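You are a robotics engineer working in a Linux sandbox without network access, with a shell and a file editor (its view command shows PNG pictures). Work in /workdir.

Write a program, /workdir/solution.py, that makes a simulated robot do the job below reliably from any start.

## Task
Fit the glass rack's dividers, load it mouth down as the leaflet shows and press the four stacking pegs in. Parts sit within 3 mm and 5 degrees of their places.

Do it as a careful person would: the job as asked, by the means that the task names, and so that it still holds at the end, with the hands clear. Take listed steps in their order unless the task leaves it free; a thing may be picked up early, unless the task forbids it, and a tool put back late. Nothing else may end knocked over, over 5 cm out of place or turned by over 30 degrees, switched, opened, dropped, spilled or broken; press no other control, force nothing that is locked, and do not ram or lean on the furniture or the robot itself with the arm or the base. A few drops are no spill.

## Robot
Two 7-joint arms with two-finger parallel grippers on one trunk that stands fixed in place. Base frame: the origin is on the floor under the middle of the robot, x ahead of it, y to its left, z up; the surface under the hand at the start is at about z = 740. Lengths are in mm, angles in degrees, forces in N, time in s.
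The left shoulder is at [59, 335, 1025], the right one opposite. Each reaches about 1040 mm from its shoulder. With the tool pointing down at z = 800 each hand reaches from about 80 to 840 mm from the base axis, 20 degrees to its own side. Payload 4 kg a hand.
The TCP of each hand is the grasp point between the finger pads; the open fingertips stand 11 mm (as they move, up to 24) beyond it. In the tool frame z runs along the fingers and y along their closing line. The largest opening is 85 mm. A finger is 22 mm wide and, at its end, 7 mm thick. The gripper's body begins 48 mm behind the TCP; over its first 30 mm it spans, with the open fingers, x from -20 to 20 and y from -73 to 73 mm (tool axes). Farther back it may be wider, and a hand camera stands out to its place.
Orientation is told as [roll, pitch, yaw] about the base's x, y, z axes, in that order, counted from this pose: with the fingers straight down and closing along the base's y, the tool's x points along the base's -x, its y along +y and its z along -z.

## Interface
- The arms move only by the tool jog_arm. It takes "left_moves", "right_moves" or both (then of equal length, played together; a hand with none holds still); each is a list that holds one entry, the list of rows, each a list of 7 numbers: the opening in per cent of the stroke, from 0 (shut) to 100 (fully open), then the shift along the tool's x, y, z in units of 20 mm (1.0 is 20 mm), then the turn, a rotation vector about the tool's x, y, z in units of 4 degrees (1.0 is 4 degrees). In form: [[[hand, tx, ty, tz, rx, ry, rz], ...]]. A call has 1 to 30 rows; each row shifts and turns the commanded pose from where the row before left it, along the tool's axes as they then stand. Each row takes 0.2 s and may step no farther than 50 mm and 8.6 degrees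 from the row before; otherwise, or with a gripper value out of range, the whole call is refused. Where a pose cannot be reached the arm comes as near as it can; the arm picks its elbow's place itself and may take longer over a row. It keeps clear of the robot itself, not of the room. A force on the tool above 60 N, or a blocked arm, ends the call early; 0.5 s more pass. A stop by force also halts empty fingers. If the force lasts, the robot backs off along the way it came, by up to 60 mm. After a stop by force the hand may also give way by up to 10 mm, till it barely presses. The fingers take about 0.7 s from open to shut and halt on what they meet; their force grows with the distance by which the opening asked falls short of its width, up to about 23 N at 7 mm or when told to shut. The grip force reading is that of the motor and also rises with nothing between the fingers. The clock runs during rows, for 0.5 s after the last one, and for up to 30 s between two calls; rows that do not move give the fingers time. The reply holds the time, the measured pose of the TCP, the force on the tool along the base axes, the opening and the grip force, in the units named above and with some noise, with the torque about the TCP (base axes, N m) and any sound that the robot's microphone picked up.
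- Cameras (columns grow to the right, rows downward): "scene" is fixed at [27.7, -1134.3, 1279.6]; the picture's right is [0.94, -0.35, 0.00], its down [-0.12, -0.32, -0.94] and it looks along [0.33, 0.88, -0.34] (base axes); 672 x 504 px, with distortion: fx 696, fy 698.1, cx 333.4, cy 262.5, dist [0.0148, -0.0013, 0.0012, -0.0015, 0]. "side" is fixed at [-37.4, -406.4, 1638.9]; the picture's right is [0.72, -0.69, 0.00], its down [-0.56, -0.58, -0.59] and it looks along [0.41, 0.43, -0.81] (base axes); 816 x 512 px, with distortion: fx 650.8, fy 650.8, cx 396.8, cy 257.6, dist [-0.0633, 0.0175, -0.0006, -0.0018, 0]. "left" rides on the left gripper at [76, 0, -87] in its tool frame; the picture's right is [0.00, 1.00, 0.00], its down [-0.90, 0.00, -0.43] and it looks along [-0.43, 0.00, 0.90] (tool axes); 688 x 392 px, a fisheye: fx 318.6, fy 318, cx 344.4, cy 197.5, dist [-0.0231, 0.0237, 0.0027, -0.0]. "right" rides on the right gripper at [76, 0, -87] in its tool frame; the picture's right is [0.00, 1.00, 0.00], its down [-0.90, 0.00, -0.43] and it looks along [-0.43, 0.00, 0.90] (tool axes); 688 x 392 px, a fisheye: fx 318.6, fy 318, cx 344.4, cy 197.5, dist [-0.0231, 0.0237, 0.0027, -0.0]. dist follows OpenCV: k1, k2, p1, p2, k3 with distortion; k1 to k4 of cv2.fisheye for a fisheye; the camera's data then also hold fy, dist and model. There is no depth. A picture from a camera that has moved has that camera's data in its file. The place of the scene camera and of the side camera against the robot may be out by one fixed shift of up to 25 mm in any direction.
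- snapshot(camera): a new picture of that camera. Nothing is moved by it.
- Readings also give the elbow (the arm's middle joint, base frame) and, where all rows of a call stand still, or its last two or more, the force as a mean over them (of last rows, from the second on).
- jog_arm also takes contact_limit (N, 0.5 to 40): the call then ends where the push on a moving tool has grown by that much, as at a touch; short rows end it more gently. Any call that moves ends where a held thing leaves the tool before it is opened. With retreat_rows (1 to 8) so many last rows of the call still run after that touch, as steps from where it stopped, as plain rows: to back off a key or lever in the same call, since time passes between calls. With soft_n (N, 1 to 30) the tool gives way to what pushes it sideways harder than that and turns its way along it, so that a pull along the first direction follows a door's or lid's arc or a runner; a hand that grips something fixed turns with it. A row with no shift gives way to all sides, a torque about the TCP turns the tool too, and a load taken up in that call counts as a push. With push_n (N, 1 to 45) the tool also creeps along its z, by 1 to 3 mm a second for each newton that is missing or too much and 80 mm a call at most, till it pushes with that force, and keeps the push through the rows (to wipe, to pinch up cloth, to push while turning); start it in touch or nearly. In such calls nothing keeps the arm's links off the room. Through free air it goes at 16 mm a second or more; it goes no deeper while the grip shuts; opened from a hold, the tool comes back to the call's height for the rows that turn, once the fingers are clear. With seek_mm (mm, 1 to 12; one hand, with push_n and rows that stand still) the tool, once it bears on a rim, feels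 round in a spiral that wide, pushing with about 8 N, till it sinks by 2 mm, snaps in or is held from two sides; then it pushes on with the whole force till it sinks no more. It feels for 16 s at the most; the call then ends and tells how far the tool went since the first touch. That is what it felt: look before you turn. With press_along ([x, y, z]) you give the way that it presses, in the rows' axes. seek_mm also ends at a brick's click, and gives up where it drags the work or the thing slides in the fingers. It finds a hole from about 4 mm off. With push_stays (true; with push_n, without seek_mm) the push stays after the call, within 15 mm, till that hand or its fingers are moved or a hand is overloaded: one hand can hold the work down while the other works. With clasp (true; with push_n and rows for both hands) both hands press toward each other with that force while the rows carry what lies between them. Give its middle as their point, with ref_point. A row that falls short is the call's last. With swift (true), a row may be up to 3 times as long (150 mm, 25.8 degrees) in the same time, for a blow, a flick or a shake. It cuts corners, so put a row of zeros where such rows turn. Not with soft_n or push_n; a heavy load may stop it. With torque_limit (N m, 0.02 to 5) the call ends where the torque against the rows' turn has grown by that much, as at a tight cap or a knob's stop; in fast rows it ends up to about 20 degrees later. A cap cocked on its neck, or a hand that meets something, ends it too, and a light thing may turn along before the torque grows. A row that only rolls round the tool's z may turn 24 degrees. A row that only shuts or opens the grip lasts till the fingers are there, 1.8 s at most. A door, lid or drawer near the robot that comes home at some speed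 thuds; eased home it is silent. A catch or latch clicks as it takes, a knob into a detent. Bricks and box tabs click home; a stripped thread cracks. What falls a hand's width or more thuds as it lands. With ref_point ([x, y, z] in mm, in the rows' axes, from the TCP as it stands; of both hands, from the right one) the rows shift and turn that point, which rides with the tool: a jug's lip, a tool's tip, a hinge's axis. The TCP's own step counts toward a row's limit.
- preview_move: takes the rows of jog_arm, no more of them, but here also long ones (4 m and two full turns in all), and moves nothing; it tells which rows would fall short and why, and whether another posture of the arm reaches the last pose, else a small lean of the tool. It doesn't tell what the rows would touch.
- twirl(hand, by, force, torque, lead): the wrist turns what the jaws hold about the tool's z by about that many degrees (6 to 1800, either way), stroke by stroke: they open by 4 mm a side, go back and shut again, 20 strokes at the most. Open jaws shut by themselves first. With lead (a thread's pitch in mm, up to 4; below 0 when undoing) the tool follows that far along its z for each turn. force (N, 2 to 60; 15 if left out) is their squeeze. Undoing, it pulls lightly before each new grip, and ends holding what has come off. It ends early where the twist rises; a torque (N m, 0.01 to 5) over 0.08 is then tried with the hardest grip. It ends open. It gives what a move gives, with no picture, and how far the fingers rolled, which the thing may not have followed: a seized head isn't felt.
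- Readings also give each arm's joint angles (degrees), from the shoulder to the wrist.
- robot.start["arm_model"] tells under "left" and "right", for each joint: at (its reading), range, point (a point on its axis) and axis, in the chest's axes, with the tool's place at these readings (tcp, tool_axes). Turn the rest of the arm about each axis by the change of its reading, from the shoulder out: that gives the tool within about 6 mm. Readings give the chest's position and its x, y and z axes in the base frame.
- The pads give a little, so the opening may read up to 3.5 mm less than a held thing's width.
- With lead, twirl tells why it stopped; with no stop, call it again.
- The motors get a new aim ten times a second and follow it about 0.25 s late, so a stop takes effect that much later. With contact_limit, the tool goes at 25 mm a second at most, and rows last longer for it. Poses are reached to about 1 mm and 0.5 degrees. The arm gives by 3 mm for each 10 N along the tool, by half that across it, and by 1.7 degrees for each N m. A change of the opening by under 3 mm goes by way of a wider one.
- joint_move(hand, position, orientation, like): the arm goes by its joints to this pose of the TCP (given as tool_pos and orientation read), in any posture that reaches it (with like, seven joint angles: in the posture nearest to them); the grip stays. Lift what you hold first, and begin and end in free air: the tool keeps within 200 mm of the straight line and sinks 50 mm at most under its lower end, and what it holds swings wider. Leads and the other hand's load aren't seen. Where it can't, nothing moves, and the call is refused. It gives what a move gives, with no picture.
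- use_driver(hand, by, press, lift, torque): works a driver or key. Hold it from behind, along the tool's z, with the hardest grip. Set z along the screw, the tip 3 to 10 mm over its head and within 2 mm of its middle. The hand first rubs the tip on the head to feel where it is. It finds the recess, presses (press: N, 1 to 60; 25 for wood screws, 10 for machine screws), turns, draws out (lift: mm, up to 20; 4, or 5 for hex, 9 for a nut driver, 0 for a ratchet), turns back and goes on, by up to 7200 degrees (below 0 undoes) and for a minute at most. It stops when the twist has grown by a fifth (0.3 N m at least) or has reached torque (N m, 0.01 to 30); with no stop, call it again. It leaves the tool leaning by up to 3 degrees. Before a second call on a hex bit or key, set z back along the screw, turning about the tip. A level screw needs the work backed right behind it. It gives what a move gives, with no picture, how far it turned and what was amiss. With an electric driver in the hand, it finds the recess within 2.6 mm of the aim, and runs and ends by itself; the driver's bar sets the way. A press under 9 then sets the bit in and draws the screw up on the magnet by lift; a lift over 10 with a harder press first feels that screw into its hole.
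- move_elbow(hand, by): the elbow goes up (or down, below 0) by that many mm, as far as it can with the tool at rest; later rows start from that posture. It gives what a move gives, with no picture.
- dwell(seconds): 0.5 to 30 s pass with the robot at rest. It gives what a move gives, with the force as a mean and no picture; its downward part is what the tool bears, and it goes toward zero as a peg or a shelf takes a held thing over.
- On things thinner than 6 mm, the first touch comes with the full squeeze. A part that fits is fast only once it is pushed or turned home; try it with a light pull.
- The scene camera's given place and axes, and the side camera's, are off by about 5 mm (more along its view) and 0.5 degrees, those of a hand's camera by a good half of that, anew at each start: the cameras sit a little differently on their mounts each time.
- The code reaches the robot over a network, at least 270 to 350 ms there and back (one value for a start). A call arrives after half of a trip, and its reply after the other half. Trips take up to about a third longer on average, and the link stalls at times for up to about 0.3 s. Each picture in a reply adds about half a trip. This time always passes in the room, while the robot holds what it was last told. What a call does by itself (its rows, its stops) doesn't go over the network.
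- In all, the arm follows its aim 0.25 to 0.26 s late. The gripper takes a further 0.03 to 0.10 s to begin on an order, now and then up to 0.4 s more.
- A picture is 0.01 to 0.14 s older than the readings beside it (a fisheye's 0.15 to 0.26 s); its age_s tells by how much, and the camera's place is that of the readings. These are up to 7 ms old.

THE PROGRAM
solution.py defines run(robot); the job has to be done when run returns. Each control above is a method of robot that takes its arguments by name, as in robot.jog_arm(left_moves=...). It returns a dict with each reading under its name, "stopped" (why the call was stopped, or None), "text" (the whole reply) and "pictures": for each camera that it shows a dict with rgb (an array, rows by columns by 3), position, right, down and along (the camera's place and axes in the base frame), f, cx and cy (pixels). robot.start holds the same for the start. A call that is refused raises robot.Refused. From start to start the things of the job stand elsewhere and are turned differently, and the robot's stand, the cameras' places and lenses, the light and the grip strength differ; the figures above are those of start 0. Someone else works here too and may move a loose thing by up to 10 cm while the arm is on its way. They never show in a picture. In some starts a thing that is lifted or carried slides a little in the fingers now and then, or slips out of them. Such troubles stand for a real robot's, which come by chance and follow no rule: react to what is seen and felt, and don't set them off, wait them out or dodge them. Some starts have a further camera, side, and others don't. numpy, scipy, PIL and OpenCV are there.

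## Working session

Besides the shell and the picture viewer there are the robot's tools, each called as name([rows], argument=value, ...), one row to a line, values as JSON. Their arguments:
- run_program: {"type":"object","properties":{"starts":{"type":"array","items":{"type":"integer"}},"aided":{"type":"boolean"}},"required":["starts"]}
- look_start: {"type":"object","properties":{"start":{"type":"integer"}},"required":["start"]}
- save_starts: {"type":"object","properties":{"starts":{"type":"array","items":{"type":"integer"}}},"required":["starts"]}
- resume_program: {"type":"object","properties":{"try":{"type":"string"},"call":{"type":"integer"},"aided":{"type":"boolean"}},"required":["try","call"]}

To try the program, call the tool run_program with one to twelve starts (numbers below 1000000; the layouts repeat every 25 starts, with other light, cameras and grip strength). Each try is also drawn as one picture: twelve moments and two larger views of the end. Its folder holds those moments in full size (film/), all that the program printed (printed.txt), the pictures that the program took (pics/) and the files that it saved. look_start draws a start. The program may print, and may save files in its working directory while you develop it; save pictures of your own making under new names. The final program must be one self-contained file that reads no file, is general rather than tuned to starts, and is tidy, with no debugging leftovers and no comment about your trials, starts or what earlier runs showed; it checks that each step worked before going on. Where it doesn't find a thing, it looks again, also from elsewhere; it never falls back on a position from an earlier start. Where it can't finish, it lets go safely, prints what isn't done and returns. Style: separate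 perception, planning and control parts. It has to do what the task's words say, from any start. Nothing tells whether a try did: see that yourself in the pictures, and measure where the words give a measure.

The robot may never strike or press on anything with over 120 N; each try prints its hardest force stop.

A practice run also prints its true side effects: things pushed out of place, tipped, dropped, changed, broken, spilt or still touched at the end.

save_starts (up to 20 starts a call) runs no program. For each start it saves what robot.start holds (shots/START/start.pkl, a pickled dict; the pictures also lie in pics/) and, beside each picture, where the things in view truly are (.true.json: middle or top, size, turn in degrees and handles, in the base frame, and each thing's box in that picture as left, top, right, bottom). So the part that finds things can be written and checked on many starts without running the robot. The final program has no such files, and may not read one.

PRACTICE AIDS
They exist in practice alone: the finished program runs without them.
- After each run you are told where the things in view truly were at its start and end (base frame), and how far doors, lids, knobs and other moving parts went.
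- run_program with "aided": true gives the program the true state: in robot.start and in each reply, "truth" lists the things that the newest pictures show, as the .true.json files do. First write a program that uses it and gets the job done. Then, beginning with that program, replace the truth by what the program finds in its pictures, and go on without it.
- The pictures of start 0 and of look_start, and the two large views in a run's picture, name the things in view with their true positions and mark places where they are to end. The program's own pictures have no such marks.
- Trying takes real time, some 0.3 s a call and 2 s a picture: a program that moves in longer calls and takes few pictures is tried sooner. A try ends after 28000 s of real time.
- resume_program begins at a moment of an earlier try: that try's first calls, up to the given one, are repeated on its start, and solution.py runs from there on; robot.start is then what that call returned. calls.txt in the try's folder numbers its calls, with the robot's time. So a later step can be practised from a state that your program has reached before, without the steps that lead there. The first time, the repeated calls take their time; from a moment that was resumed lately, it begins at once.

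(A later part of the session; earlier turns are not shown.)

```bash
        """A random cost that makes plans differ after setbacks."""
        return self.daring * self.random.random()

    def strain(self, side, *tools):
        """0 where the arm reaches all these poses at ease, more near its limits, infinite beyond them."""
        worst = 0.0
        for tool in tools:
            arm = backed(tool, self.wrist[side]).p - self.shoulder[side]
            length = np.linalg.norm(arm)
            bend = angle_between(arm, tool.R[:, 2]) - 0.7 * np.degrees(np.arccos(min(length / self.span[side], 1)))
            yaw = SIDES[side] * hand_angles(side, tool.R)[2]
            spare = min(self.span[side] - 8 - length, length - 290, 3 * (108 - bend), 3 * (yaw + 40), 3 * (300 - yaw))
            worst = max(worst, np.inf if spare < 0 else 0.5 * (25 - spare))
        return worst

    @staticmethod
    def room(tools, opening, obstacles, floor=TABLE + 24):
        """The hand's least clearance in these poses; its fingertips may go down to the floor."""
        balls = hand_balls(round(opening))
        lowest = np.where(balls[:, 2] > -15, floor, TABLE + 24) + balls[:, 3]
        least = 10.0
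        for tool in tools:
            points = tool.apply(balls[:, :3])
            if (points[:, 2] < lowest).any():
                return -1.0
            for group in (balls[:, 2] > -60, balls[:, 2] <= -60):
                least = clearance(obstacles, points[group], balls[group, 3], least)
            if least < 0:
                break
        return least

    def pick_room(self, part, tool, opening):
        floor = min(part.surface()[:, 2].min() + 1.0, TABLE + 24)
        sweep = [tool] + [way(tool, by) for by in (20, LOW_HOVER, HIGH_HOVER) for way in (backed, raised)]
        return self.room(sweep if tool.R[2, 2] > -0.99 else sweep[::2], opening, self.scene.obstacles(but=part), floor)

    def best_few(self, options, room_of, count=3):
        """Of (cost, *rest) options the few cheapest, a lack of room counted in; those without room are left out."""
        kept = []
        for cost, *rest in sorted((option for option in options if np.isfinite(option[0])), key=lambda o: o[0]):
            if len(kept) >= count and cost > kept[count - 1][0]:
                break
            room = room_of(*rest)
            if room > 1.0:
                kept = sorted(kept + [(cost + 60 / room - 6, *rest)], key=lambda option: option[0])
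        return kept[:count]

    def turn_cost(self, side, a, b):
        return 0.06 * np.abs(hand_angles(side, a.R) - hand_angles(side, b.R)).sum() + self.whim()

    def seats(self, side, kind, in_hand, targets, coming_from):
        """Ways to set a held part at one of the targets: cost, the target's index and the part's pose there."""
        options, rise = [], entry_height(kind)
        for index, target in enumerate(targets):
            near_first = 0.03 * (500 - np.linalg.norm(target.p[:2] - self.shoulder[side][:2]))
            for spin in turns_of(kind):
                tool = target @ spin @ in_hand.inverse()
                cost = self.strain(side, tool, raised(tool, rise + 25)) + self.turn_cost(side, coming_from, tool)
                options.append((cost + near_first + 0.03 * SIDES[side] * target.p[1], index, target @ spin))
        obstacles = self.scene.obstacles()

        def room_of(_, seat):
            tool = seat @ in_hand.inverse()
            return self.room([raised(tool, by) for by in (0, 20, rise, HIGH_HOVER)], release_opening(kind), obstacles)

        return self.best_few(options, room_of)

    def fetches(self, part, targets, hands):
        """Plans to pick a part up such that it can be set at one of the targets, the best first."""
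        plans = []
        for (grip_cost, grip), side in itertools.product(grips_for(part), SIDES):
            if len(plans) >= 6 and grip_cost > plans[5].cost:
                break
            options = []
            for spin, (extra, gap) in itertools.product(turns_of(part.kind), ((0, 21), (6, 11))):
                tool = part.pose @ spin @ grip
                if tool.R[2, 2] < -0.45 and (part.tilt < 20 or abs(tool.R[2, 1]) < 0.3):
                    cost = self.strain(side, tool, backed(tool, HIGH_HOVER), raised(tool, HIGH_HOVER))
                    options.append((cost + extra + self.turn_cost(side, hands[side], tool), spin @ grip,
                                    grip_width(part.kind) + gap))
            picks = self.best_few(options, lambda held, opening: self.pick_room(part, part.pose @ held, opening), 2)
            if not picks:
                continue
            across = 0.1 * max(0.0, -SIDES[side] * (part.middle[1] - self.scene.rack.p[1]))
            ends = self.seats(side, part.kind, grip.inverse(), targets, part.pose @ picks[0][1])
            plans += [Fetch(grip_cost + across + cost + end_cost, side, part, held, opening, seat @ grip)
                      for (cost, held, opening), (end_cost, _, seat) in itertools.product(picks, ends[:2])]
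            plans.sort(key=lambda plan: plan.cost)
        return plans

    def route(self, side, start, goal, opening, load=None, others=()):
        """Waypoints that lead up, across and down to the goal, as low as is safe; None if there are none."""
        balls = np.vstack([hand_balls(round(opening))[::5], body_balls()])
        if load is not None:
            balls = np.vstack([balls, np.column_stack([load, np.zeros(len(load))])])
        tall = list(others) + ([self.scene.leaflet] if self.scene.leaflet else [])
        low = [obstacle for obstacle in self.scene.obstacles() if obstacle is not self.scene.leaflet]
        lane = self.scene.leaflet.pose.p[0] - 190 if self.scene.leaflet else 450.0
        inner = [Pose(np.array([min(tool.p[0], lane), *tool.p[1:]]), tool.R) for tool in (start, goal)]
        shapes = ([start, goal], [start, Pose(goal.p, start.R), goal], [start, Pose(start.p, goal.R), goal],
                  [start, inner[0], goal], [start, inner[1], goal], [start, *inner, goal])
        for z in np.arange(max(start.p[2], goal.p[2]), 1120, 12.0):
            for shape in shapes:
                across = [Pose(np.array([*tool.p[:2], z]), tool.R) for tool in shape]
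                tools = across[:1] + path_through(side, across, 20.0)
                points = np.vstack([tool.apply(balls[:, :3]) for tool in tools])
                radii = np.tile(balls[:, 3], len(tools))
                under = points[:, 2] - radii < TABLE + 170
                if (np.min(points[:, 2] - radii) > TABLE + 36 and clearance(tall, points, radii, 5) >= 2
                        and (not under.any() or clearance(low, points[under], radii[under], 15) >= 14)
                        and np.isfinite(self.strain(side, *tools[1::3]))):
                    return across + [goal]
        return None

    def viewpoints(self, side, point, now, distance=300.0):
        """Poses from which a hand's camera looks down on a point, the best first."""
        options = []
        for yaw, lean in itertools.product(range(0, 360, 30), (0, 15, -15, -30, 30)):
            R = tool_axes(yaw, lean)
            sight = R @ turn(EY, -14) @ EZ
            tool = Pose(point - distance * sight - R @ CAMERA_ON_TOOL, R)
            options.append((self.strain(side, tool) + self.turn_cost(side, now, tool) + 0.3 * abs(lean + 5), tool))
        obstacles = self.scene.obstacles()
        return [tool for _, tool in self.best_few(options, lambda tool: self.room([tool], STROKE, obstacles))]

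    def lookouts(self, side, part, now, avoid):
        """Poses from which the idle hand's camera sees a part over the rack from aside, the best first."""
        options = []
        for swing, distance in itertools.product(range(-30, 61, 10), (290, 330, 380)):
            away = turn(EZ, SIDES[side] * (90 + swing)) @ EX
            R = from_rotvec(42 * np.cross(EZ, away)) @ tool_axes(SIDES[side] * swing)
            sight = R @ turn(EY, -12) @ turn(EX, -10 * SIDES[side]) @ EZ
            tool = Pose(part.middle - 1.2 * distance * sight - R @ CAMERA_ON_TOOL, R)
            edge_on = abs(unit(sight * [1, 1, 0]) @ part.pose.R[:, 0]) if part.kind in DIVIDERS else 0
            cost = 0.1 * (distance - 290) + 0.05 * abs(swing) + 40 * edge_on ** 6 + 0.03 * np.linalg.norm(tool.p - now.p)
            options.append((self.strain(side, tool) + cost + self.whim(), tool))
        obstacles = self.scene.obstacles() + list(avoid)
        return [tool for _, tool in self.best_few(options, lambda tool: self.room([tool], STROKE, obstacles) - 5)]

    def free_spots(self, kind):
        """Poses on the bare table, near the rack, at which a part can be stood for a while."""
        return []
EOF
cat > src/60_arm.py <<'EOF'


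# ======================================================================================
# Control
# ======================================================================================

class Setback(Exception):
    """A step did not work out; the job takes stock and tries again."""


class Arm:
    """One arm: moves its hand along straight lines, works its fingers and takes its pictures."""

    def __init__(self, robot, side, readings):
        self.robot, self.side, self.readings = robot, side, readings
        self.mount = np.zeros(9)
        self.aim = self.pose
        self.asked = self.opening
        self.other = None

    def read(self, name):
        return self.readings[f"{self.side}_{name}"]

    @property
    def pose(self):
        angles = Rotation.from_euler("xyz", self.read("orientation"), degrees=True)
        return Pose(self.read("tool_pos") + self.mount[6:], angles.as_matrix() @ TOOL_DOWN)

    @property
    def opening(self):
        return float(self.read("grip_width"))

    @property
    def force(self):
        return np.array(self.read("ft_force"), float)

    @property
    def stopped(self):
        return self.readings.get("stopped") or ""

    @property
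    def heard(self):
        return str(self.readings.get("heard") or "")

    def set_mount(self, mount):
        self.aim = self.aim.shifted(mount[6:] - self.mount[6:])
        self.mount = mount

    def _rows(self, poses):
        hand = float(np.clip(100 * self.asked / STROKE, 0, 100))
        return [[hand, *(a.local(b.p) / 20).tolist(), *(to_rotvec(a.R.T @ b.R) / 4).tolist()]
                for a, b in zip([self.aim, *poses], poses)]

    def _jog(self, poses, **options):
        reply = self.robot.jog_arm(**{f"{self.side}_moves": [self._rows(poses)]}, **options)
        self.readings.clear()
        self.readings.update(reply)
        self.aim = poses[-1]
        shift, rotation = self.pose.p - self.aim.p, to_rotvec(self.aim.R.T @ self.pose.R)
        if self.stopped or "push_n" in options or np.linalg.norm(shift) > 6 or np.linalg.norm(rotation) > 1.5:
            self.aim = self.pose
        elif np.linalg.norm(self.force) < 3:
            self.aim = Pose(self.aim.p + 0.4 * shift, self.aim.R @ from_rotvec(0.4 * rotation))

    def can_pass(self, waypoints):
        """Asks the robot whether the arm would reach all along this way."""
        poses = path_through(self.side, [self.aim, *waypoints], 400.0, 75.0)
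        poses = [b for a, b in zip([None, *poses], poses) if a is not b]
        try:
            reply = self.robot.preview_move(**{f"{self.side}_moves": [self._rows(poses[:30])]})
        except self.robot.Refused:
            return True
        return "fall short" not in reply["text"]

    def move(self, *waypoints, step=40.0, **options):
        """Goes through the waypoints; tells whether the hand got there without a stop."""
        kept = [self.aim]
        for pose in waypoints[:-1]:
            if np.linalg.norm(pose.p - kept[-1].p) > 2 or np.linalg.norm(to_rotvec(pose.R.T @ kept[-1].R)) > 1:
                kept.append(pose)
        poses = path_through(self.side, kept + [waypoints[-1]], step)
        poses += poses[-1:]
        for first in range(0, len(poses), 30):
            self._jog(poses[first:first + 30], **options)
            goal = poses[first:first + 30][-1]
            if (self.stopped or np.linalg.norm(self.pose.p - goal.p) > 6
                    or np.linalg.norm(to_rotvec(goal.R.T @ self.pose.R)) > 3):
                return False
        return True

    def nudge(self, goal, **options):
        """Moves by the difference between the goal and the hand's measured pose."""
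        pose = self.pose
        return self.move(Pose(self.aim.p + goal.p - pose.p, goal.R @ pose.R.T @ self.aim.R), **options)

    def settle(self, goal, within=0.5, tries=3):
        """Trims the hand's pose by small moves until it is within so many mm of the goal, sideways."""
        for _ in range(tries):
            shift, rotation = goal.p - self.pose.p, to_rotvec(self.pose.R.T @ goal.R)
            if np.linalg.norm(shift[:2]) < within and abs(shift[2]) < 1.5 and np.linalg.norm(rotation) < 0.5:
                break
            if not self.nudge(goal):
                break

    def feel_to(self, goal, limit, slack):
        """Goes slowly to the goal or to a touch; gives the mm still to go. A touch over slack mm early is tried again."""
        way = unit(goal.p - self.pose.p)
        left = (goal.p - self.pose.p) @ way
        for _ in range(4):
            self.nudge(goal, step=5.0, contact_limit=limit)
            before, left = left, (goal.p - self.pose.p) @ way
            if left < slack or before - left < 1.5 or "left the tool" in self.stopped:
                break
        return float(left)

    def seek(self, direction, force, width):
        """Presses along a direction and feels round for a hole."""
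        self._jog([self.aim] * 3, push_n=force, seek_mm=width, press_along=(direction @ self.aim.R).tolist())

    def grip(self, opening):
        self.asked = opening
        self._jog([self.aim] * 2)

    def block(self, tool=None):
        """Boxes round the hand and its camera, for the other hand to keep clear of."""
        tool = tool or self.pose
        return [Block.spanning(tool, (-60, 85), (-85, 85), (-380, 35)),
                Block.spanning(tool, (0, 120), (-45, 45), (-140, -65))]

    def view(self, picture):
        solids = [arm.pose.apply(part) for arm in (self, self.other) for part in finger_parts(arm.opening)]
        ball = np.vstack([np.eye(3), -np.eye(3), unit(box_corners(*[(-1, 1)] * 3))]) * 1.15
        solids += [self.other.pose.apply(b[:3] + b[3] * ball) for b in body_balls()]
        return View(picture, solids, self.mount)

    def look(self):
        return self.view(self.robot.snapshot(camera=self.side)["pictures"][self.side])
EOF
cat > src/70_job.py <<'EOF'


@dataclass
class Load:
    """A part in a hand, with its pose in the tool's frame."""
    arm: Arm
    kind: str
    in_hand: Pose

    @property
    def part(self):
        return Part(self.kind, self.arm.pose @ self.in_hand)

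    def tool_for(self, pose):
        return pose @ self.in_hand.inverse()


class Job:
    """Takes the leaflet's steps one by one, checks each, and starts a step anew after a setback."""

    def __init__(self, robot):
        self.robot = robot
        readings = dict(robot.start)
        left, right = (Arm(robot, side, readings) for side in SIDES)
        left.other, right.other = right, left
        self.arms = {"left": left, "right": right}
        self.scene = Scene()
        self.planner = Planner(self.scene, robot.start)
        self.load = None
        self.last_seen = None

    # ---- Moving about

    def check_hold(self):
        load = self.load
        if load and ("left the tool" in load.arm.stopped or load.arm.opening < 0.5 * grip_width(load.kind)):
            self.load, self.last_seen = None, load.part
            raise Setback(f"the {NAMES[load.kind]} slipped out of the fingers")

    def go(self, arm, *waypoints, step=40.0):
        arrived = arm.move(*waypoints, step=step)
        self.check_hold()
        if not arrived:
            raise Setback(f"the {arm.side} hand did not get where it was sent")

    def way(self, arm, goal):
        carried = self.load and self.load.arm is arm
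        load = Part(self.load.kind, self.load.in_hand).surface() if carried else None
        return self.planner.route(arm.side, arm.aim, goal, max(arm.opening, arm.asked), load, arm.other.block())

    def travel(self, arm, *goals):
        """Goes over the things on the table to the first of the goals that can be reached."""
        for goal in goals:
            way = self.way(arm, goal)
            if way and (len(goals) == 1 or arm.can_pass(way)):
                return self.go(arm, *way, step=28.0 if self.load and self.load.arm is arm else 45.0)
        raise Setback(f"there is no free way for the {arm.side} hand")

    def park(self, arm):
        y = SIDES[arm.side] * 450 + (self.scene.rack.p[1] / 2 if self.scene.rack else 0)
        spot = Pose(np.array([420.0, y, TABLE + 300]), tool_axes(0))
        if np.linalg.norm(arm.pose.p - spot.p) > 20:
            self.travel(arm, spot)

    def look_at(self, point, distance=300.0, arm=None):
        """A picture from over a point, by the hand on that side."""
        arm = arm or self.arms["left" if point[1] > self.scene.rack.p[1] - 40 else "right"]
        if np.linalg.norm((arm.other.pose.p - point)[:2]) < 330:
            self.park(arm.other)
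        arm.asked = STROKE
        self.travel(arm, *self.planner.viewpoints(arm.side, point, arm.pose, distance))
        return arm.look()

    # ---- Getting to know the scene

    def find_rack(self):
        left, right = self.arms.values()
        left.asked = right.asked = STROKE
        self.park(right)
        views = [right.look()]
        for x, y in ((420, 60), (400, -80), (470, 200)):
            self.go(left, Pose(np.array([x, y, TABLE + 300.0]), tool_axes(0)))
            views.append(left.look())
            rack = face_tag(views, search_rack(views))
            self.scene.leaflet = find_leaflet(views)
            if rack and self.scene.leaflet:
                self.scene.rack = rack
                return
        raise Setback("the rack and the leaflet were not both seen")

    def calibrate(self, arm, anchor):
        """Fits a camera's mount from views all round the rack. The anchor's arm gives the frame for both."""
        scene, sign, views = self.scene, SIDES[arm.side], []
        self.park(arm.other)
        arm.asked = STROKE
        for yaw, lean, x, y, distance in ((0, 0, 0, 120, 260), (0, 0, 0, 0, 230), (0, 22, -30, 0, 240),
                                          (90, -22, 0, 0, 240), (180, -22, 0, 0, 240), (180, -10, -20, 130, 260)):
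            R = tool_axes(sign * yaw, lean)
            aimed = scene.rack.p + [x, sign * y, RACK_WALL]
            tool = Pose(aimed - distance * R @ turn(EY, -17) @ EZ - R @ CAMERA_ON_TOOL, R)
            way = np.isfinite(self.planner.strain(arm.side, tool)) and self.way(arm, tool)
            if way and arm.move(*way):
                views.append(arm.look())
        mount, rack, share = fit_mount(views, scene.rack)
        if len(views) < 4 or share < 0.6:
            raise Setback("the rack did not keep its place in the pictures")
        shift = (scene.rack.p - rack.p) * [1, 1, 0]
        shift = (0 if anchor or np.linalg.norm(shift) > 2 else shift) + (TABLE - rack.p[2]) * EZ
        arm.set_mount(np.append(mount, shift))
        scene.rack = rack.shifted(shift)
        for view in views:
            view.set_mount(arm.mount)
        return views

    def survey(self):
        scene = self.scene
        self.find_rack()
        views = {}
        for arm in self.arms.values():
            views[arm.side] = self.calibrate(arm, anchor=arm.side == "left")
            beside = scene.rack.p[1] + SIDES[arm.side] * 300
            for x in (680, 480):
                views[arm.side].append(self.look_at(np.array([x, beside, TABLE]), 350.0, arm))
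        scene.leaflet = find_leaflet(views["left"][:4] + views["right"][:4]) or scene.leaflet
        plan = read_plan(views["left"] + views["right"], scene.leaflet)
        if not plan:
            view = self.look_at(scene.leaflet.page.apply([*PAGE_PLAN, 0]) - 60 * EX, 260.0)
            plan = read_plan([view], find_leaflet([view]) or scene.leaflet)
        if not plan:
            raise Setback("the leaflet's plan could not be read")
        scene.places = rack_places(plan)
        scene.loose = []
        for kind in ("green", "brass", "blue", "yellow", "peg", "clear"):
            for side in SIDES if kind not in GLASSES else reversed(SIDES):
                centre = (600, scene.rack.p[1] + SIDES[side] * 290)
                scene.discover(views[side][:1] + views[side][-3:], kind, centre, (300, 330))
        for kind in COUNT:
            self.search(kind, COUNT[kind], 4)

    def search(self, kind, wanted, most=99):
        """Looks from more places until as many loose parts of a kind are known as are wanted."""
        scene = self.scene
        y = scene.rack.p[1]
        spots = [np.array([x, y + aside, TABLE]) for aside in (0, 280, -280, 480, -480) for x in (420, 600, 780)
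                 if abs(aside) > PAGE_HALF or x < scene.leaflet.pose.p[0]]
        if self.last_seen:
            here = np.array([*self.last_seen.middle[:2], TABLE])
            spots = [here] + sorted(spots, key=lambda spot: np.linalg.norm(spot - here))
        for spot in spots[:most]:
            if sum(part.kind == kind for part in scene.loose) >= wanted:
                break
            try:
                scene.recheck([self.look_at(spot, 320.0)], spot, 200.0)
            except Setback:
                continue

    # ---- Picking up

    def post_lookout(self, arm, part, busy):
        """Puts the idle hand where its camera sees the part arrive, clear of the poses in which the other is busy."""
        avoid = [block for tool in busy for block in arm.other.block(tool)]
        arm.asked = STROKE
        spots = self.planner.lookouts(arm.side, part, arm.pose, avoid)
        if spots and np.linalg.norm(spots[0].p - arm.pose.p) < 45 and self.planner.room([arm.pose], STROKE, avoid) > 3:
            return
        try:
            self.travel(arm, *spots)
        except Setback:
            self.park(arm)

    def choose_fetch(self, kind, targets):
        scene, hands = self.scene, {side: arm.pose for side, arm in self.arms.items()}
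        self.search(kind, 1)
        parts = sorted((part for part in scene.loose if part.kind == kind), key=lambda part: (
            part.tilt < 20, not scene.over_rack(part.middle), np.linalg.norm(part.middle - scene.rack.p)))
        for goals in (targets, self.planner.free_spots(kind)):
            for part in parts:
                for plan in self.planner.fetches(part, goals, hands)[:10]:
                    hover = backed(plan.tool, HIGH_HOVER)
                    if self.arms[plan.side].can_pass([hover, plan.tool, raised(plan.tool, HIGH_HOVER),
                                                      raised(plan.end, entry_height(kind) + 20), plan.end]):
                        return plan
        raise Setback(f"no {NAMES[kind]} was found where a hand can take it")

    def fetch(self, kind, targets):
        """Picks up a part of this kind, looking twice on the way down whether it is still there."""
        scene, plan = self.scene, self.choose_fetch(kind, targets)
        arm, part = self.arms[plan.side], plan.part
        arrival = raised(plan.end, entry_height(kind))
        if np.linalg.norm((arm.pose.p - scene.rack.p)[:2]) < 200 and SIDES[arm.side] * (arm.other.pose.p[1] - arm.pose.p[1]) > -200:
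            self.park(arm)
        self.post_lookout(arm.other, Part(kind, raised(nearest_target(targets, plan.end), entry_height(kind))),
                          [backed(plan.tool, HIGH_HOVER), arrival])
        arm.asked = plan.opening
        self.travel(arm, backed(plan.tool, HIGH_HOVER))
        self.last_seen, planned = part, plan.tool
        views = [arm.look()]
        scene.recheck(views, part.middle, 110.0)
        if (part not in scene.loose or np.linalg.norm(plan.tool.p - planned.p) > 12
                or self.planner.pick_room(part, plan.tool, plan.opening) < 0.3):
            raise Setback(f"the {NAMES[kind]} or its neighbours are not where they were")
        self.go(arm, backed(plan.tool, LOW_HOVER), step=25.0)
        views.append(arm.look())
        if refit(views[1:], part, scene.obstacles(but=part)).fit < 0.3:
            self.go(arm, backed(plan.tool, HIGH_HOVER))
            scene.recheck([arm.look()], part.middle, 110.0)
            raise Setback(f"the {NAMES[kind]} is no longer under the hand")
        part.pose = refit(views, part, scene.obstacles(but=part)).pose
        arm.settle(backed(plan.tool, LOW_HOVER), within=0.8)
        if arm.feel_to(plan.tool, 4.0, 2.5) > 4.0:
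            raise Setback(f"the fingers met something on their way down to the {NAMES[kind]}")
        arm.settle(plan.tool, within=0.8, tries=1)
        arm.grip(0)
        if abs(arm.opening - grip_width(kind)) > (5 if kind in GLASSES else 2.2):
            raise Setback(f"the fingers did not close on the {NAMES[kind]}")
        scene.loose.remove(part)
        in_hand = arm.pose.inverse() @ part.pose
        centred = in_hand.shifted(-Part(kind, in_hand).middle[1] * EY)
        self.load = Load(arm, kind, centred)

    # ---- Putting in

    def sight(self):
        """Measures the rack and the held part with both cameras; gives how far the part had slid."""
        load, scene = self.load, self.scene
        views = [load.arm.look(), load.arm.other.look()]
        if not scene.follow_rack(views, [load.part]):
            raise Setback("the rack is not to be seen where it was")
        held = fit_held(views, load.kind, load.arm.pose, load.in_hand, scene.obstacles())
        slid = np.linalg.norm(held.surface() - Part(load.kind, load.in_hand).surface(), axis=1).max()
        if held.fit < 0.3:
            return 0.0
        load.in_hand = held.pose
        return slid

    def bring(self, places):
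        """Carries the load over one of the places; gives that place and the part's seat in the rack's frame."""
        load, scene, arm = self.load, self.scene, self.load.arm
        rise = entry_height(load.kind)
        for _ in range(4):
            targets = [scene.rack @ place.pose for place in places]
            for _, index, seat in self.planner.seats(arm.side, load.kind, load.in_hand, targets, arm.pose):
                arrival = raised(load.tool_for(seat), rise)
                if arm.can_pass([arrival, load.tool_for(seat)]):
                    break
            else:
                raise Setback(f"the {NAMES[load.kind]} cannot be put in as it is held")
            self.post_lookout(arm.other, Part(load.kind, raised(seat, rise)), [arm.pose, arrival])
            self.travel(arm, arrival)
            seat = scene.rack.inverse() @ seat
            self.sight()
            if np.linalg.norm(raised(load.tool_for(scene.rack @ seat), rise).p - arrival.p) < 6:
                return places[index], seat
        raise Setback(f"the {NAMES[load.kind]} keeps shifting")

    def lower(self, seat):
        """Lowers a divider or a glass until it stands on its seat; tells whether it got there."""
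        load, arm = self.load, self.load.arm
        tool, divider = load.tool_for(seat), load.kind in DIVIDERS
        self.go(arm, raised(tool, DIVIDER_HEIGHT + 7))
        arm.settle(raised(tool, DIVIDER_HEIGHT + 7))
        left = arm.feel_to(raised(tool, 9), 10.0 if divider else 4.0, 3.0)
        self.check_hold()
        if left > 3:
            return False
        if not divider:
            arm.settle(raised(tool, 9), within=0.6)
        left = arm.feel_to(raised(tool, -4), 10.0 if divider else 3.0, 6.5)
        self.check_hold()
        return left < 9

    def press_in(self, seat):
        """Finds the post's hole with the peg's pin and presses it home; tells whether it went in."""
        load, arm = self.load, self.load.arm
        over = raised(load.tool_for(seat), PIN + 4)
        self.go(arm, over)
        arm.settle(over, within=0.3, tries=4)
        tool = load.tool_for(seat)
        left = arm.feel_to(raised(tool, PIN - 6), 4.0, 8.0)
        self.check_hold()
        if left > 3.5:
            arm.seek(-EZ, 16.0, 3.0)
            self.check_hold()
        sunk = PIN - (arm.pose.p[2] - tool.p[2])
        if sunk > 2.5 and "snap" not in arm.heard:
            arm.feel_to(Pose(np.array([*arm.pose.p[:2], tool.p[2] - 7]), arm.pose.R), 20.0, 9.0)
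            sunk = PIN - (arm.pose.p[2] - tool.p[2])
        return sunk > 6

    def let_go(self):
        load, self.load = self.load, None
        load.arm.grip(load.arm.opening + release_opening(load.kind) - grip_width(load.kind))
        self.last_seen = load.part
        self.go(load.arm, raised(load.arm.aim, 30), raised(load.arm.aim, HIGH_HOVER), step=20.0)

    def put_in(self, places):
        scene, arm, kind = self.scene, self.load.arm, self.load.kind
        place, seat = self.bring(places)
        if not (self.press_in if kind == "peg" else self.lower)(scene.rack @ seat):
            self.go(arm, raised(self.load.tool_for(scene.rack @ seat), entry_height(kind)), step=10.0)
            raise Setback(f"the {NAMES[kind]} met something on its way in")
        place.filled = place.pose
        self.let_go()
        self.inspect([arm.look(), arm.other.look()], [place])

    def inspect(self, views, places):
        """Measures the parts at these places; one that is not well seated counts as loose again."""
        scene = self.scene
        scene.follow_rack(views)
        for place in places:
            part = scene.measure(views, place)
            shift, angle = place.error(part.pose)
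            if part.fit > 0.3 and shift < 2.4 and angle < 4:
                place.filled = part.pose
                continue
            place.filled = None
            if part.fit > 0.3:
                scene.loose.append(Part(part.kind, scene.rack @ part.pose, part.fit))

    # ---- The whole job

    def recover(self):
        """Lifts the empty hands clear after a setback."""
        for arm in self.arms.values():
            if not (self.load and self.load.arm is arm) and arm.pose.p[2] < TABLE + 150:
                if arm.asked == 0:
                    arm.grip(arm.opening + 10)
                arm.move(raised(arm.pose, TABLE + 170 - arm.pose.p[2]), step=20.0)

    def attempt(self, step, done, tries):
        """Repeats a step until it is done, bearing with so many setbacks."""
        reasons = []
        while not done():
            self.planner.daring = 8.0 * len(reasons)
            try:
                step()
            except Setback as setback:
                reasons.append(str(setback))
                self.recover()
                if len(reasons) >= tries:
                    raise

    def fill_next(self):
        empty = [place for place in self.scene.places if not place.filled]
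        kind = self.load.kind if self.load else empty[0].kind
        places = [place for place in empty if place.kind == kind]
        if not self.load:
            self.fetch(kind, [self.scene.rack @ place.pose for place in places])
        self.put_in(places)

    def final_check(self):
        middle = self.scene.rack.p + RACK_WALL * EZ
        views = [self.look_at(middle + 60 * SIDES[arm.side] * EY, 280.0, arm) for arm in self.arms.values()]
        self.inspect(views, self.scene.places)

    def do(self):
        scene = self.scene
        self.attempt(self.survey, lambda: scene.places, 3)
        for _ in range(3):
            for count in range(1, len(scene.places) + 1):
                self.attempt(self.fill_next, lambda: len(scene.seated()) >= count, 8)
            self.final_check()
            if all(place.filled for place in scene.places):
                break


def nearest_target(targets, tool):
    return min(targets, key=lambda target: np.linalg.norm(target.p - tool.p))


def run(robot):
    job = Job(robot)
    try:
        job.do()
    except Setback as setback:
        print(f"Stopped: {setback}.")
    for arm in job.arms.values():
        job.park(arm)
    for place in job.scene.places:
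        if not place.filled:
            print(f"Not done: a {NAMES[place.kind]} is not in its place.")
EOF
cat > dev/debug.py <<'EOF'

# ---- development only
import pickle as _pk, time as _tm, traceback as _tb
np.set_printoptions(suppress=True,precision=1,linewidth=250)
_lf=open('log.txt','w')
def log(*a): print(*a,file=_lf,flush=True)
_n=[0]; _calls=[0]; _job=[None]
def _ps(P): return '%s ax%s yaw%.1f'%(P.p,(P.R[:,2]*100).round().astype(int),P.yaw)
def _look2(self):
    pic=self.robot.snapshot(camera=self.side)["pictures"][self.side]
    _n[0]+=1; _calls[0]+=1
    v=self.view(pic); v.name='v%03d'%_n[0]
    meta={k:x for k,x in self.readings.items() if k not in('pictures','text')}; meta.update(side=self.side,mount=self.mount,other_mount=self.other.mount)
    J=_job[0]; sc=J.scene; T=lambda P: None if P is None else (P.p,P.R)
    meta['scene']=dict(rack=T(sc.rack),leaflet=T(sc.leaflet and sc.leaflet.pose),places=[(p.kind,T(p.pose),T(p.filled)) for p in sc.places],loose=[(p.kind,T(p.pose)) for p in sc.loose],load=J.load and (J.load.arm.side,J.load.kind,T(J.load.in_hand)))
    p=dict(pic); p['rgb']=cv2.imencode('.png',pic['rgb'][...,::-1])[1].tobytes()
    _pk.dump((p,meta),open(v.name+'.pkl','wb'))
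    log('     look',v.name,self.side,self.pose.p,'call',_calls[0])
    return v
Arm.look=_look2
_jog=Arm._jog
def _jog2(self,poses,**o):
    _jog(self,poses,**o); r=self.readings; _calls[0]+=1
    extra={k:x for k,x in r.items() if not k.startswith(('left','right','chest')) and k not in('text','time','pictures','truth','stopped') and not k.startswith('stopped in')}
    log('     #%d %s t%.1f n%d'%(_calls[0],self.side[0],r['time'],len(poses)),self.pose.p,'e',self.pose.p-poses[-1].p,hand_angles(self.side,self.pose.R).round(),'F',self.force,'w',self.opening,{k:v for k,v in o.items() if k!='press_along'} or '',(r['stopped'] or '')[:110],extra or '')
Arm._jog=_jog2
def _wrap(owner,name,show):
    f=getattr(owner,name) if owner else globals()[name]
    def g(*a,**k):
        t=_tm.process_time()
        try: r=f(*a,**k)
        except Setback as e:
            if not getattr(e,'told',0): e.told=1; log('!! SETBACK in',name,':',e)
            raise
        s=show(r,*a,**k)
        if s: log(s,'(%.1fs)'%(_tm.process_time()-t))
        return r
    if owner: setattr(owner,name,g)
    else: globals()[name]=g
_init=Job.__init__
def _init2(self,robot): _job[0]=self; _init(self,robot)
Job.__init__=_init2
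def _cp(r,*a): _calls[0]+=1; return None if r else '  preview NO'
_wrap(Arm,'can_pass',_cp)
_loose=lambda sc:' | '.join('%s %s t%.0f f%.2f'%(p.kind,p.middle,p.tilt,p.fit) for p in sc.loose)
_wrap(Job,'calibrate',lambda r,s,arm,**k:'CAL %s %d %s rack %s'%(arm.side,len(r),arm.mount.round(2).tolist(),_ps(s.scene.rack)))
_wrap(Job,'survey',lambda r,s:'SURVEY leaflet %s\n  %s'%(_ps(s.scene.leaflet.pose),_loose(s.scene)))
_wrap(Job,'choose_fetch',lambda r,s,k,t:'PLAN %s %s at %s tilt %.0f cost %.1f open %.0f tool %s %s end %s %s'%(r.side,k,r.part.middle,r.part.tilt,r.cost,r.opening,r.tool.p,hand_angles(r.side,r.tool.R),r.end.p,hand_angles(r.side,r.end.R)))
_wrap(Job,'fetch',lambda r,s,k,t:'HELD %s w %.1f in hand %s'%(k,s.load.arm.opening,_ps(s.load.in_hand)))
_wrap(Job,'sight',lambda r,s:'  slid %.1f'%r)
_wrap(None,'fit_held',lambda r,*a:'  INHAND %s %s fit %.2f'%(r.kind,_ps(r.pose),r.fit))
_wrap(None,'fit_rack',lambda r,*a,**k:'  rack %s %.2f share %.2f'%(r[0].p[:2],r[0].yaw,r[1]))
_wrap(Scene,'measure',lambda r,s,v,place:'MEASURE %s %s err %s fit %.2f d %s'%(r.kind,place.pose.p[:2],np.array(place.error(r.pose)),r.fit,r.middle-Part(r.kind,place.pose).middle))
_re=Scene.recheck
def _re2(self,views,centre,reach):
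    b={id(p):(p,p.middle) for p in self.loose}; t=_tm.process_time(); _re(self,views,centre,reach)
    log('  recheck',' '.join('%s%s:%.2f'%(p.kind[0],p.middle-b[id(p)][1],p.fit) for p in self.loose if id(p) in b and (p.middle!=b[id(p)][1]).any()),'(%.1fs)'%(_tm.process_time()-t))
    for p,m in b.values():
        if p not in self.loose: log('!! LOST',p.kind,m)
    for p in self.loose:
        if id(p) not in b: log('!! FOUND',p.kind,p.middle,'tilt %.0f fit %.2f'%(p.tilt,p.fit))
Scene.recheck=_re2
for _k in ('fill_next','put_in','final_check','look_at','post_lookout','search'): _wrap(Job,_k,lambda *a,**k:None)
_run=run
def run(robot):
    try: _run(robot)
    except Exception:
        log(_tb.format_exc()); raise
    log('END',sum(bool(p.filled) for p in _job[0].scene.places))
EOF
python3 - <<'EOF'
s=open('/workdir/dev/load.py').read()
s=s.replace("v=View(pic,r.get('solids') or [T.apply(p) for p in finger_parts(w)],mount); v.tool=T; v.r=r;","""v=None
    if 'other_mount' in r:
        A=Arm(None,side,r); B=Arm(None,'left' if side=='right' else 'right',r); A.other=B; A.mount=mount; B.mount=r['other_mount']; v=A.view(pic)
    v=v or View(pic,[T.apply(p) for p in finger_parts(w)],mount); v.tool=T; v.r=r;""")
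s+='''
def rv(run,i,**k): return lv(glob.glob(f'/workdir/runs/{run}*')[0]+f'/v{i:03d}.pkl',**k)
def scene_of(v):
    d=v.r['scene']; T=lambda t: None if t is None else Pose(*t); sc=Scene()
    sc.rack=T(d['rack']); sc.leaflet=d['leaflet'] and Leaflet(T(d['leaflet']))
    sc.places=[Place(k,T(a),T(b)) for k,a,b in d['places']]; sc.loose=[Part(k,T(a)) for k,a in d['loose']]
    sc.load=d['load'] and (d['load'][0],d['load'][1],T(d['load'][2])); return sc
def ov(v,sc=1,scene=None):
    S=scene or scene_of(v); P=[pe(v,p) for p in S.things()]
    return draw(v,[np.vstack(P)[::2] if P else []],sc=sc)
'''
open('/workdir/dev/load.py','w').write(s)
EOF
cat > /tmp/a.py <<'EOF'
exec(open('/workdir/dev/load.py').read())
start=pickle.load(open('/workdir/shots/0/start.pkl','rb'))
for s in (0,4,11,27,35):
    sc=Scene(); sc.rack=level_pose(*CAL[s,'rack'][0],CAL[s,'rack'][1]); sc.leaflet=find_leaflet([v7(s,i) for i in (2,3,4,11,13)])
    sc.places=rack_places({(r*CELL,c*CELL):k for r,k in zip((1,0,-1),GLASSES) for c in (1,0,-1)})
    t=time.time()
    for k in ("green", "brass", "blue", "yellow", "peg", "clear"):
        for sg,ids in ((1,(2,7,8,9,10)),(-1,(11,16,17)))[::-1 if k in GLASSES else 1]:
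            sc.discover([v7(s,i) for i in ids],k,(600,sc.rack.p[1]+sg*290),(300,330))
    print(s,round(time.time()-t,1),' '.join('%s%.2f'%(p.kind[0],p.fit) for p in sc.loose))
    PL=Planner(sc,start); hands={sd:Pose(np.array([420,450*g,1040.]),tool_axes(0)) for sd,g in SIDES.items()}
    for k in COUNT:
        for _ in range(COUNT[k]):
            t=time.time(); places=[p for p in sc.places if p.kind==k and not p.filled]; T=[sc.rack@p.pose for p in places]
            parts=sorted((p for p in sc.loose if p.kind==k),key=lambda p:(p.tilt<20,np.linalg.norm(p.middle-sc.rack.p)))
            if not parts: print('none',k); continue
            pl=PL.fetches(parts[0],T,hands)
            if not pl: print('NOPLAN',k,parts[0].middle); sc.loose.remove(parts[0]); continue
            r=pl[0]; t=time.time()-t; sc.loose.remove(r.part); t2=time.time()
            w=PL.route(r.side,r.tool,raised(r.end,entry_height(k)),grip_width(k),Part(k,r.grip.inverse()).surface())
            tg=nearest_target(T,r.end); oth='left' if r.side=='right' else 'right'
            lo=PL.lookouts(oth,Part(k,raised(tg,entry_height(k))),hands[oth],Arm.block(None,raised(r.end,50)))
            if k in('peg','blue','yellow') or not w or not lo or s==0: print(' ',r.side[0],k,r.part.middle.round(),'c%.0f'%r.cost,r.opening,hand_angles(r.side,r.tool.R).round(),'->',r.end.p.round(),hand_angles(r.side,r.end.R).round(),w and (len(w),round(w[0].p[2])),lo and (lo[0].p.round()),'%.1f %.1f'%(t,time.time()-t2))
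            p=places[[id(x) for x in T].index(id(tg))]; p.filled=p.pose; hands[r.side]=r.end
EOF
python3 /tmp/a.py
```

```text
0 6.8 g1.00 g1.00 g0.97 b0.88 b0.79 b0.78 b0.83 b0.81 y0.89 y0.80 p0.83 p0.81 c0.83 c0.79 c0.76
  l blue [420. 295. 774.] c10 24.2 [-0.  0. 90.] -> [425. -43. 798.] [  0.  -0. 173.] (3, 870) [ 410. -188. 1110.] 0.1 0.0
  l blue [531. 294. 772.] c13 24.2 [-0. -0. 90.] -> [433.  23. 798.] [  0.  -0. 173.] (3, 870) [ 418. -122. 1110.] 0.4 0.0
  l yellow [366. 295. 774.] c6 24.2 [ 0. -0. 90.] -> [451. -23. 798.] [ 0. -0. 83.] (3, 870) [ 305. -113. 1160.] 0.2 0.0
  l yellow [475. 294. 773.] c3 24.2 [-0.  0. 90.] -> [385. -15. 798.] [ 0. -0. 83.] (3, 870) [ 239. -105. 1160.] 0.1 0.0
  r clear [ 307. -213.  787.] c18 66.0 [-0. -0. -0.] -> [492.  49. 824.] [ 0. -0. -7.] (3, 896) [ 487.  195. 1127.] 2.3 0.0
  r clear [ 407. -296.  789.] c10 66.0 [-0.  0.  0.] -> [427.  57. 824.] [ 0. -0. -7.] (3, 920) [ 421.  203. 1127.] 1.5 0.1
  r clear [ 508. -379.  789.] c11 66.0 [-0. -0.  0.] -> [361.  64. 824.] [ 0. -0. -7.] (3, 920) [ 356.  210. 1127.] 0.7 0.1
  r green [ 407. -213.  786.] c12 66.0 [-0. -0.  0.] -> [484. -16. 824.] [ 0. -0. -7.] (3, 896) [ 479.  129. 1124.] 2.3 0.0
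  r green [ 508. -296.  785.] c14 66.0 [-0.  0.  0.] -> [419.  -9. 824.] [ 0. -0. -7.] (4, 896) [ 414.  137. 1124.] 1.7 0.0
  r green [ 307. -379.  785.] c42 66.0 [-0. 15. -0.] -> [355.  -3. 824.] [ 12.   9. -52.] (3, 920) [ 358.  120. 1084.] 1.1 0.1
  r brass [ 508. -213.  782.] c17 66.0 [ -0.  -0. -45.] -> [477. -82. 824.] [  0.  -0. -52.] (3, 896) [ 399.   42. 1121.] 2.2 0.0
  l brass [ 307. -296.  783.] c40 66.0 [ 0.  0. 90.] -> [411. -74. 824.] [ 0. -0. 83.] (3, 896) [ 406. -220. 1121.] 1.9 0.0
  r brass [ 408. -379.  782.] c18 66.0 [ -0.   0. -45.] -> [346. -67. 824.] [  0.  -0. -52.] (3, 896) [ 268.   57. 1121.] 0.8 0.0
  r peg [323. 226. 755.] c73 40.0 [ 34.  30. -53.] -> [528. 100. 836.] [-35. -28. -52.] (3, 866) [ 585.  198. 1069.] 0.6 0.0
  l peg [559. 315. 771.] c-8 40.0 [ 0.  0. 90.] -> [ 514. -129.  836.] [ 0. -0. 83.] (4, 902) [ 509. -275. 1109.] 0.1 0.3
none peg
none peg
4 8.8 g1.00 g0.99 g0.97 b0.91 b0.79 b0.80 b0.83 b0.81 y0.89 y0.79 p0.95 p0.92 p0.87 p0.68 c0.72 c0.68 c0.67
  l blue [570. 196. 771.] c-0 24.2 [ 0. -0. 90.] -> [ 536. -113.  798.] [  0.  -0. 100.] (3, 870) [ 407. -227. 1160.] 0.1 0.0
  l blue [680. 196. 771.] c-1 24.2 [-0.  0. 90.] -> [598. -82. 798.] [  0.  -0. 100.] (3, 870) [ 496. -237. 1160.] 0.1 0.0
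  l yellow [514. 195. 772.] c13 24.2 [ 0.  0. 90.] -> [ 521. -139.  798.] [ 0. -0. 10.] (3, 870) [ 567. -276. 1110.] 0.5 0.0
  l yellow [625. 196. 772.] c5 24.2 [ 0.  0. 90.] -> [551. -67. 798.] [ 0. -0. 10.] (3, 870) [ 556. -211. 1110.] 0.1 0.0
NOPLAN peg [761.52 201.37 750.01]
  r peg [ 399. -165.  769.] c1 40.0 [ 0. -0. 15.] -> [442.  -9. 836.] [ 0. -0. 10.] (3, 866) [ 437.  137. 1109.] 0.1 0.0
  l peg [388.  17. 767.] c-4 40.0 [-0. -0. 15.] -> [655.  27. 836.] [ 0. -0. 10.] (4, 878) [ 650. -119. 1109.] 0.1 0.1
  l peg [491. 185. 772.] c-3 40.0 [ 0. -0. 15.] -> [ 478. -222.  836.] [ 0. -0. 10.] (3, 890) [ 375. -367. 1159.] 0.1 0.1
11 8.9 g0.99 g0.96 g0.93 b0.91 b0.86 b0.79 b0.83 b0.77 y0.92 y0.80 p0.93 p0.91 p0.92 p0.80 c0.67 c0.68
  l blue [577. 299. 772.] c5 24.2 [ 0. -0. 89.] -> [550.   4. 798.] [ 0. -0. 91.] (3, 870) [ 403.  -86. 1160.] 0.1 0.0
  l blue [687. 298. 772.] c1 24.2 [-0. -0. 89.] -> [484.   3. 798.] [ 0. -0. 91.] (3, 870) [ 337.  -87. 1160.] 0.1 0.0
  l yellow [521. 299. 773.] c4 24.2 [-0. -0. 89.] -> [518. -19. 798.] [ 0. -0.  1.] (3, 870) [ 513. -165. 1110.] 0.1 0.0
  l yellow [632. 298. 772.] c12 24.2 [ 0.  0. 89.] -> [506.  46. 798.] [ 0. -0.  1.] (3, 870) [ 511.  -99. 1110.] 0.1 0.0
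none clear
  l peg [492. 272. 772.] c-4 40.0 [ 0. -0.  0.] -> [411. -97. 836.] [ 0. -0.  1.] (3, 902) [ 406. -243. 1109.] 0.1 0.2
  l peg [548. 344. 773.] c1 40.0 [0. 0. 0.] -> [623. 124. 836.] [ 0. -0.  1.] (3, 866) [ 618.  -22. 1109.] 0.1 0.0
  l peg [819. 245. 769.] c56 40.0 [-43. -12. 105.] -> [625. -84. 832.] [-43. -13. 106.] (4, 886) [ 632. -213. 1069.] 0.5 0.1
  l peg [719. 358. 771.] c10 40.0 [  0.  -0. 105.] -> [407. 119. 836.] [  0.  -0. 106.] (3, 866) [ 427.  -25. 1109.] 0.2 0.0
27 7.1 g0.99 g0.97 g0.95 b0.89 b0.83 b0.82 b0.86 b0.83 y0.93 y0.87 p0.84 p0.81 p0.66 p0.62 c0.80 c0.78 c0.71
  l blue [525. 343. 772.] c5 24.2 [-0. -0. 90.] -> [548.  15. 798.] [ 0. -0. 90.] (3, 870) [ 402.  -75. 1160.] 0.1 0.0
  l blue [636. 342. 771.] c1 24.2 [-0. -0. 90.] -> [482.  15. 798.] [ 0. -0. 90.] (3, 870) [ 336.  -76. 1160.] 0.1 0.0
  l yellow [470. 343. 772.] c4 24.2 [ 0. -0. 89.] -> [505.  -8. 798.] [ 0. -0.  0.] (3, 870) [ 510. -154. 1110.] 0.1 0.0
  l yellow [580. 342. 772.] c13 24.2 [-0. -0. 90.] -> [505.  58. 798.] [ 0. -0.  0.] (3, 870) [ 510.  -88. 1110.] 0.2 0.0
  l peg [436. 464. 755.] c77 40.0 [-2. 31.  5.] -> [389. -84. 832.] [  0. -60.   0.] (3, 874) [ 413. -205. 1069.] 0.3 0.1
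  r peg [349.  29. 766.] c-6 40.0 [-0.  0. -0.] -> [406. 132. 836.] [ 0. -0.  0.] (3, 866) [ 401.  278. 1109.] 0.1 0.0
  l peg [323. 308. 768.] c18 40.0 [ 0. 15.  0.] -> [625. -79. 835.] [-15.   4.  75.] (3, 901) [ 629. -203. 1069.] 0.3 0.2
  l peg [488. 529. 769.] c2 40.0 [ 0.  0. 75.] -> [622. 134. 836.] [ 0. -0. 75.] (3, 866) [ 617.  -12. 1109.] 0.2 0.0
35 8.6 g0.99 g0.97 g0.93 b0.88 b0.87 b0.86 b0.85 b0.78 y0.92 y0.89 p0.98 p0.90 p0.84 p0.82 c0.61 c0.58
  l blue [526. 286. 772.] c4 24.2 [-0.  0. 89.] -> [537. -19. 798.] [ 0. -0. 81.] (3, 870) [ 377.  -83. 1160.] 0.1 0.0
  l blue [636. 285. 771.] c1 24.2 [ 0. -0. 89.] -> [472.  -9. 798.] [ 0. -0. 81.] (3, 870) [ 311.  -73. 1160.] 0.1 0.0
  l yellow [471. 287. 773.] c3 24.2 [-0. -0. 89.] -> [511. -39. 798.] [  0.  -0. 171.] (3, 870) [ 496. -183. 1110.] 0.2 0.0
  l yellow [581. 286. 772.] c10 24.2 [-0.  0. 89.] -> [521.  27. 798.] [  0.  -0. 171.] (3, 870) [ 506. -118. 1110.] 0.1 0.0
none clear
NOPLAN peg [710.76 227.68 750.51]
  r peg [342. -38. 768.] c-5 40.0 [ -0.   0. -15.] -> [416. 119. 836.] [ 0. -0. -9.] (3, 866) [ 411.  265. 1109.] 0.1 0.0
  l peg [326.  74. 769.] c-3 40.0 [ -0.   0. 165.] -> [382. -94. 836.] [  0.  -0. 171.] (3, 866) [ 377. -240. 1109.] 0.1 0.0
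  l peg [440. 307. 772.] c-0 40.0 [  0.  -0. 165.] -> [629.  85. 836.] [  0.  -0. 171.] (3, 866) [ 624.  -60. 1109.] 0.1 0.0
```

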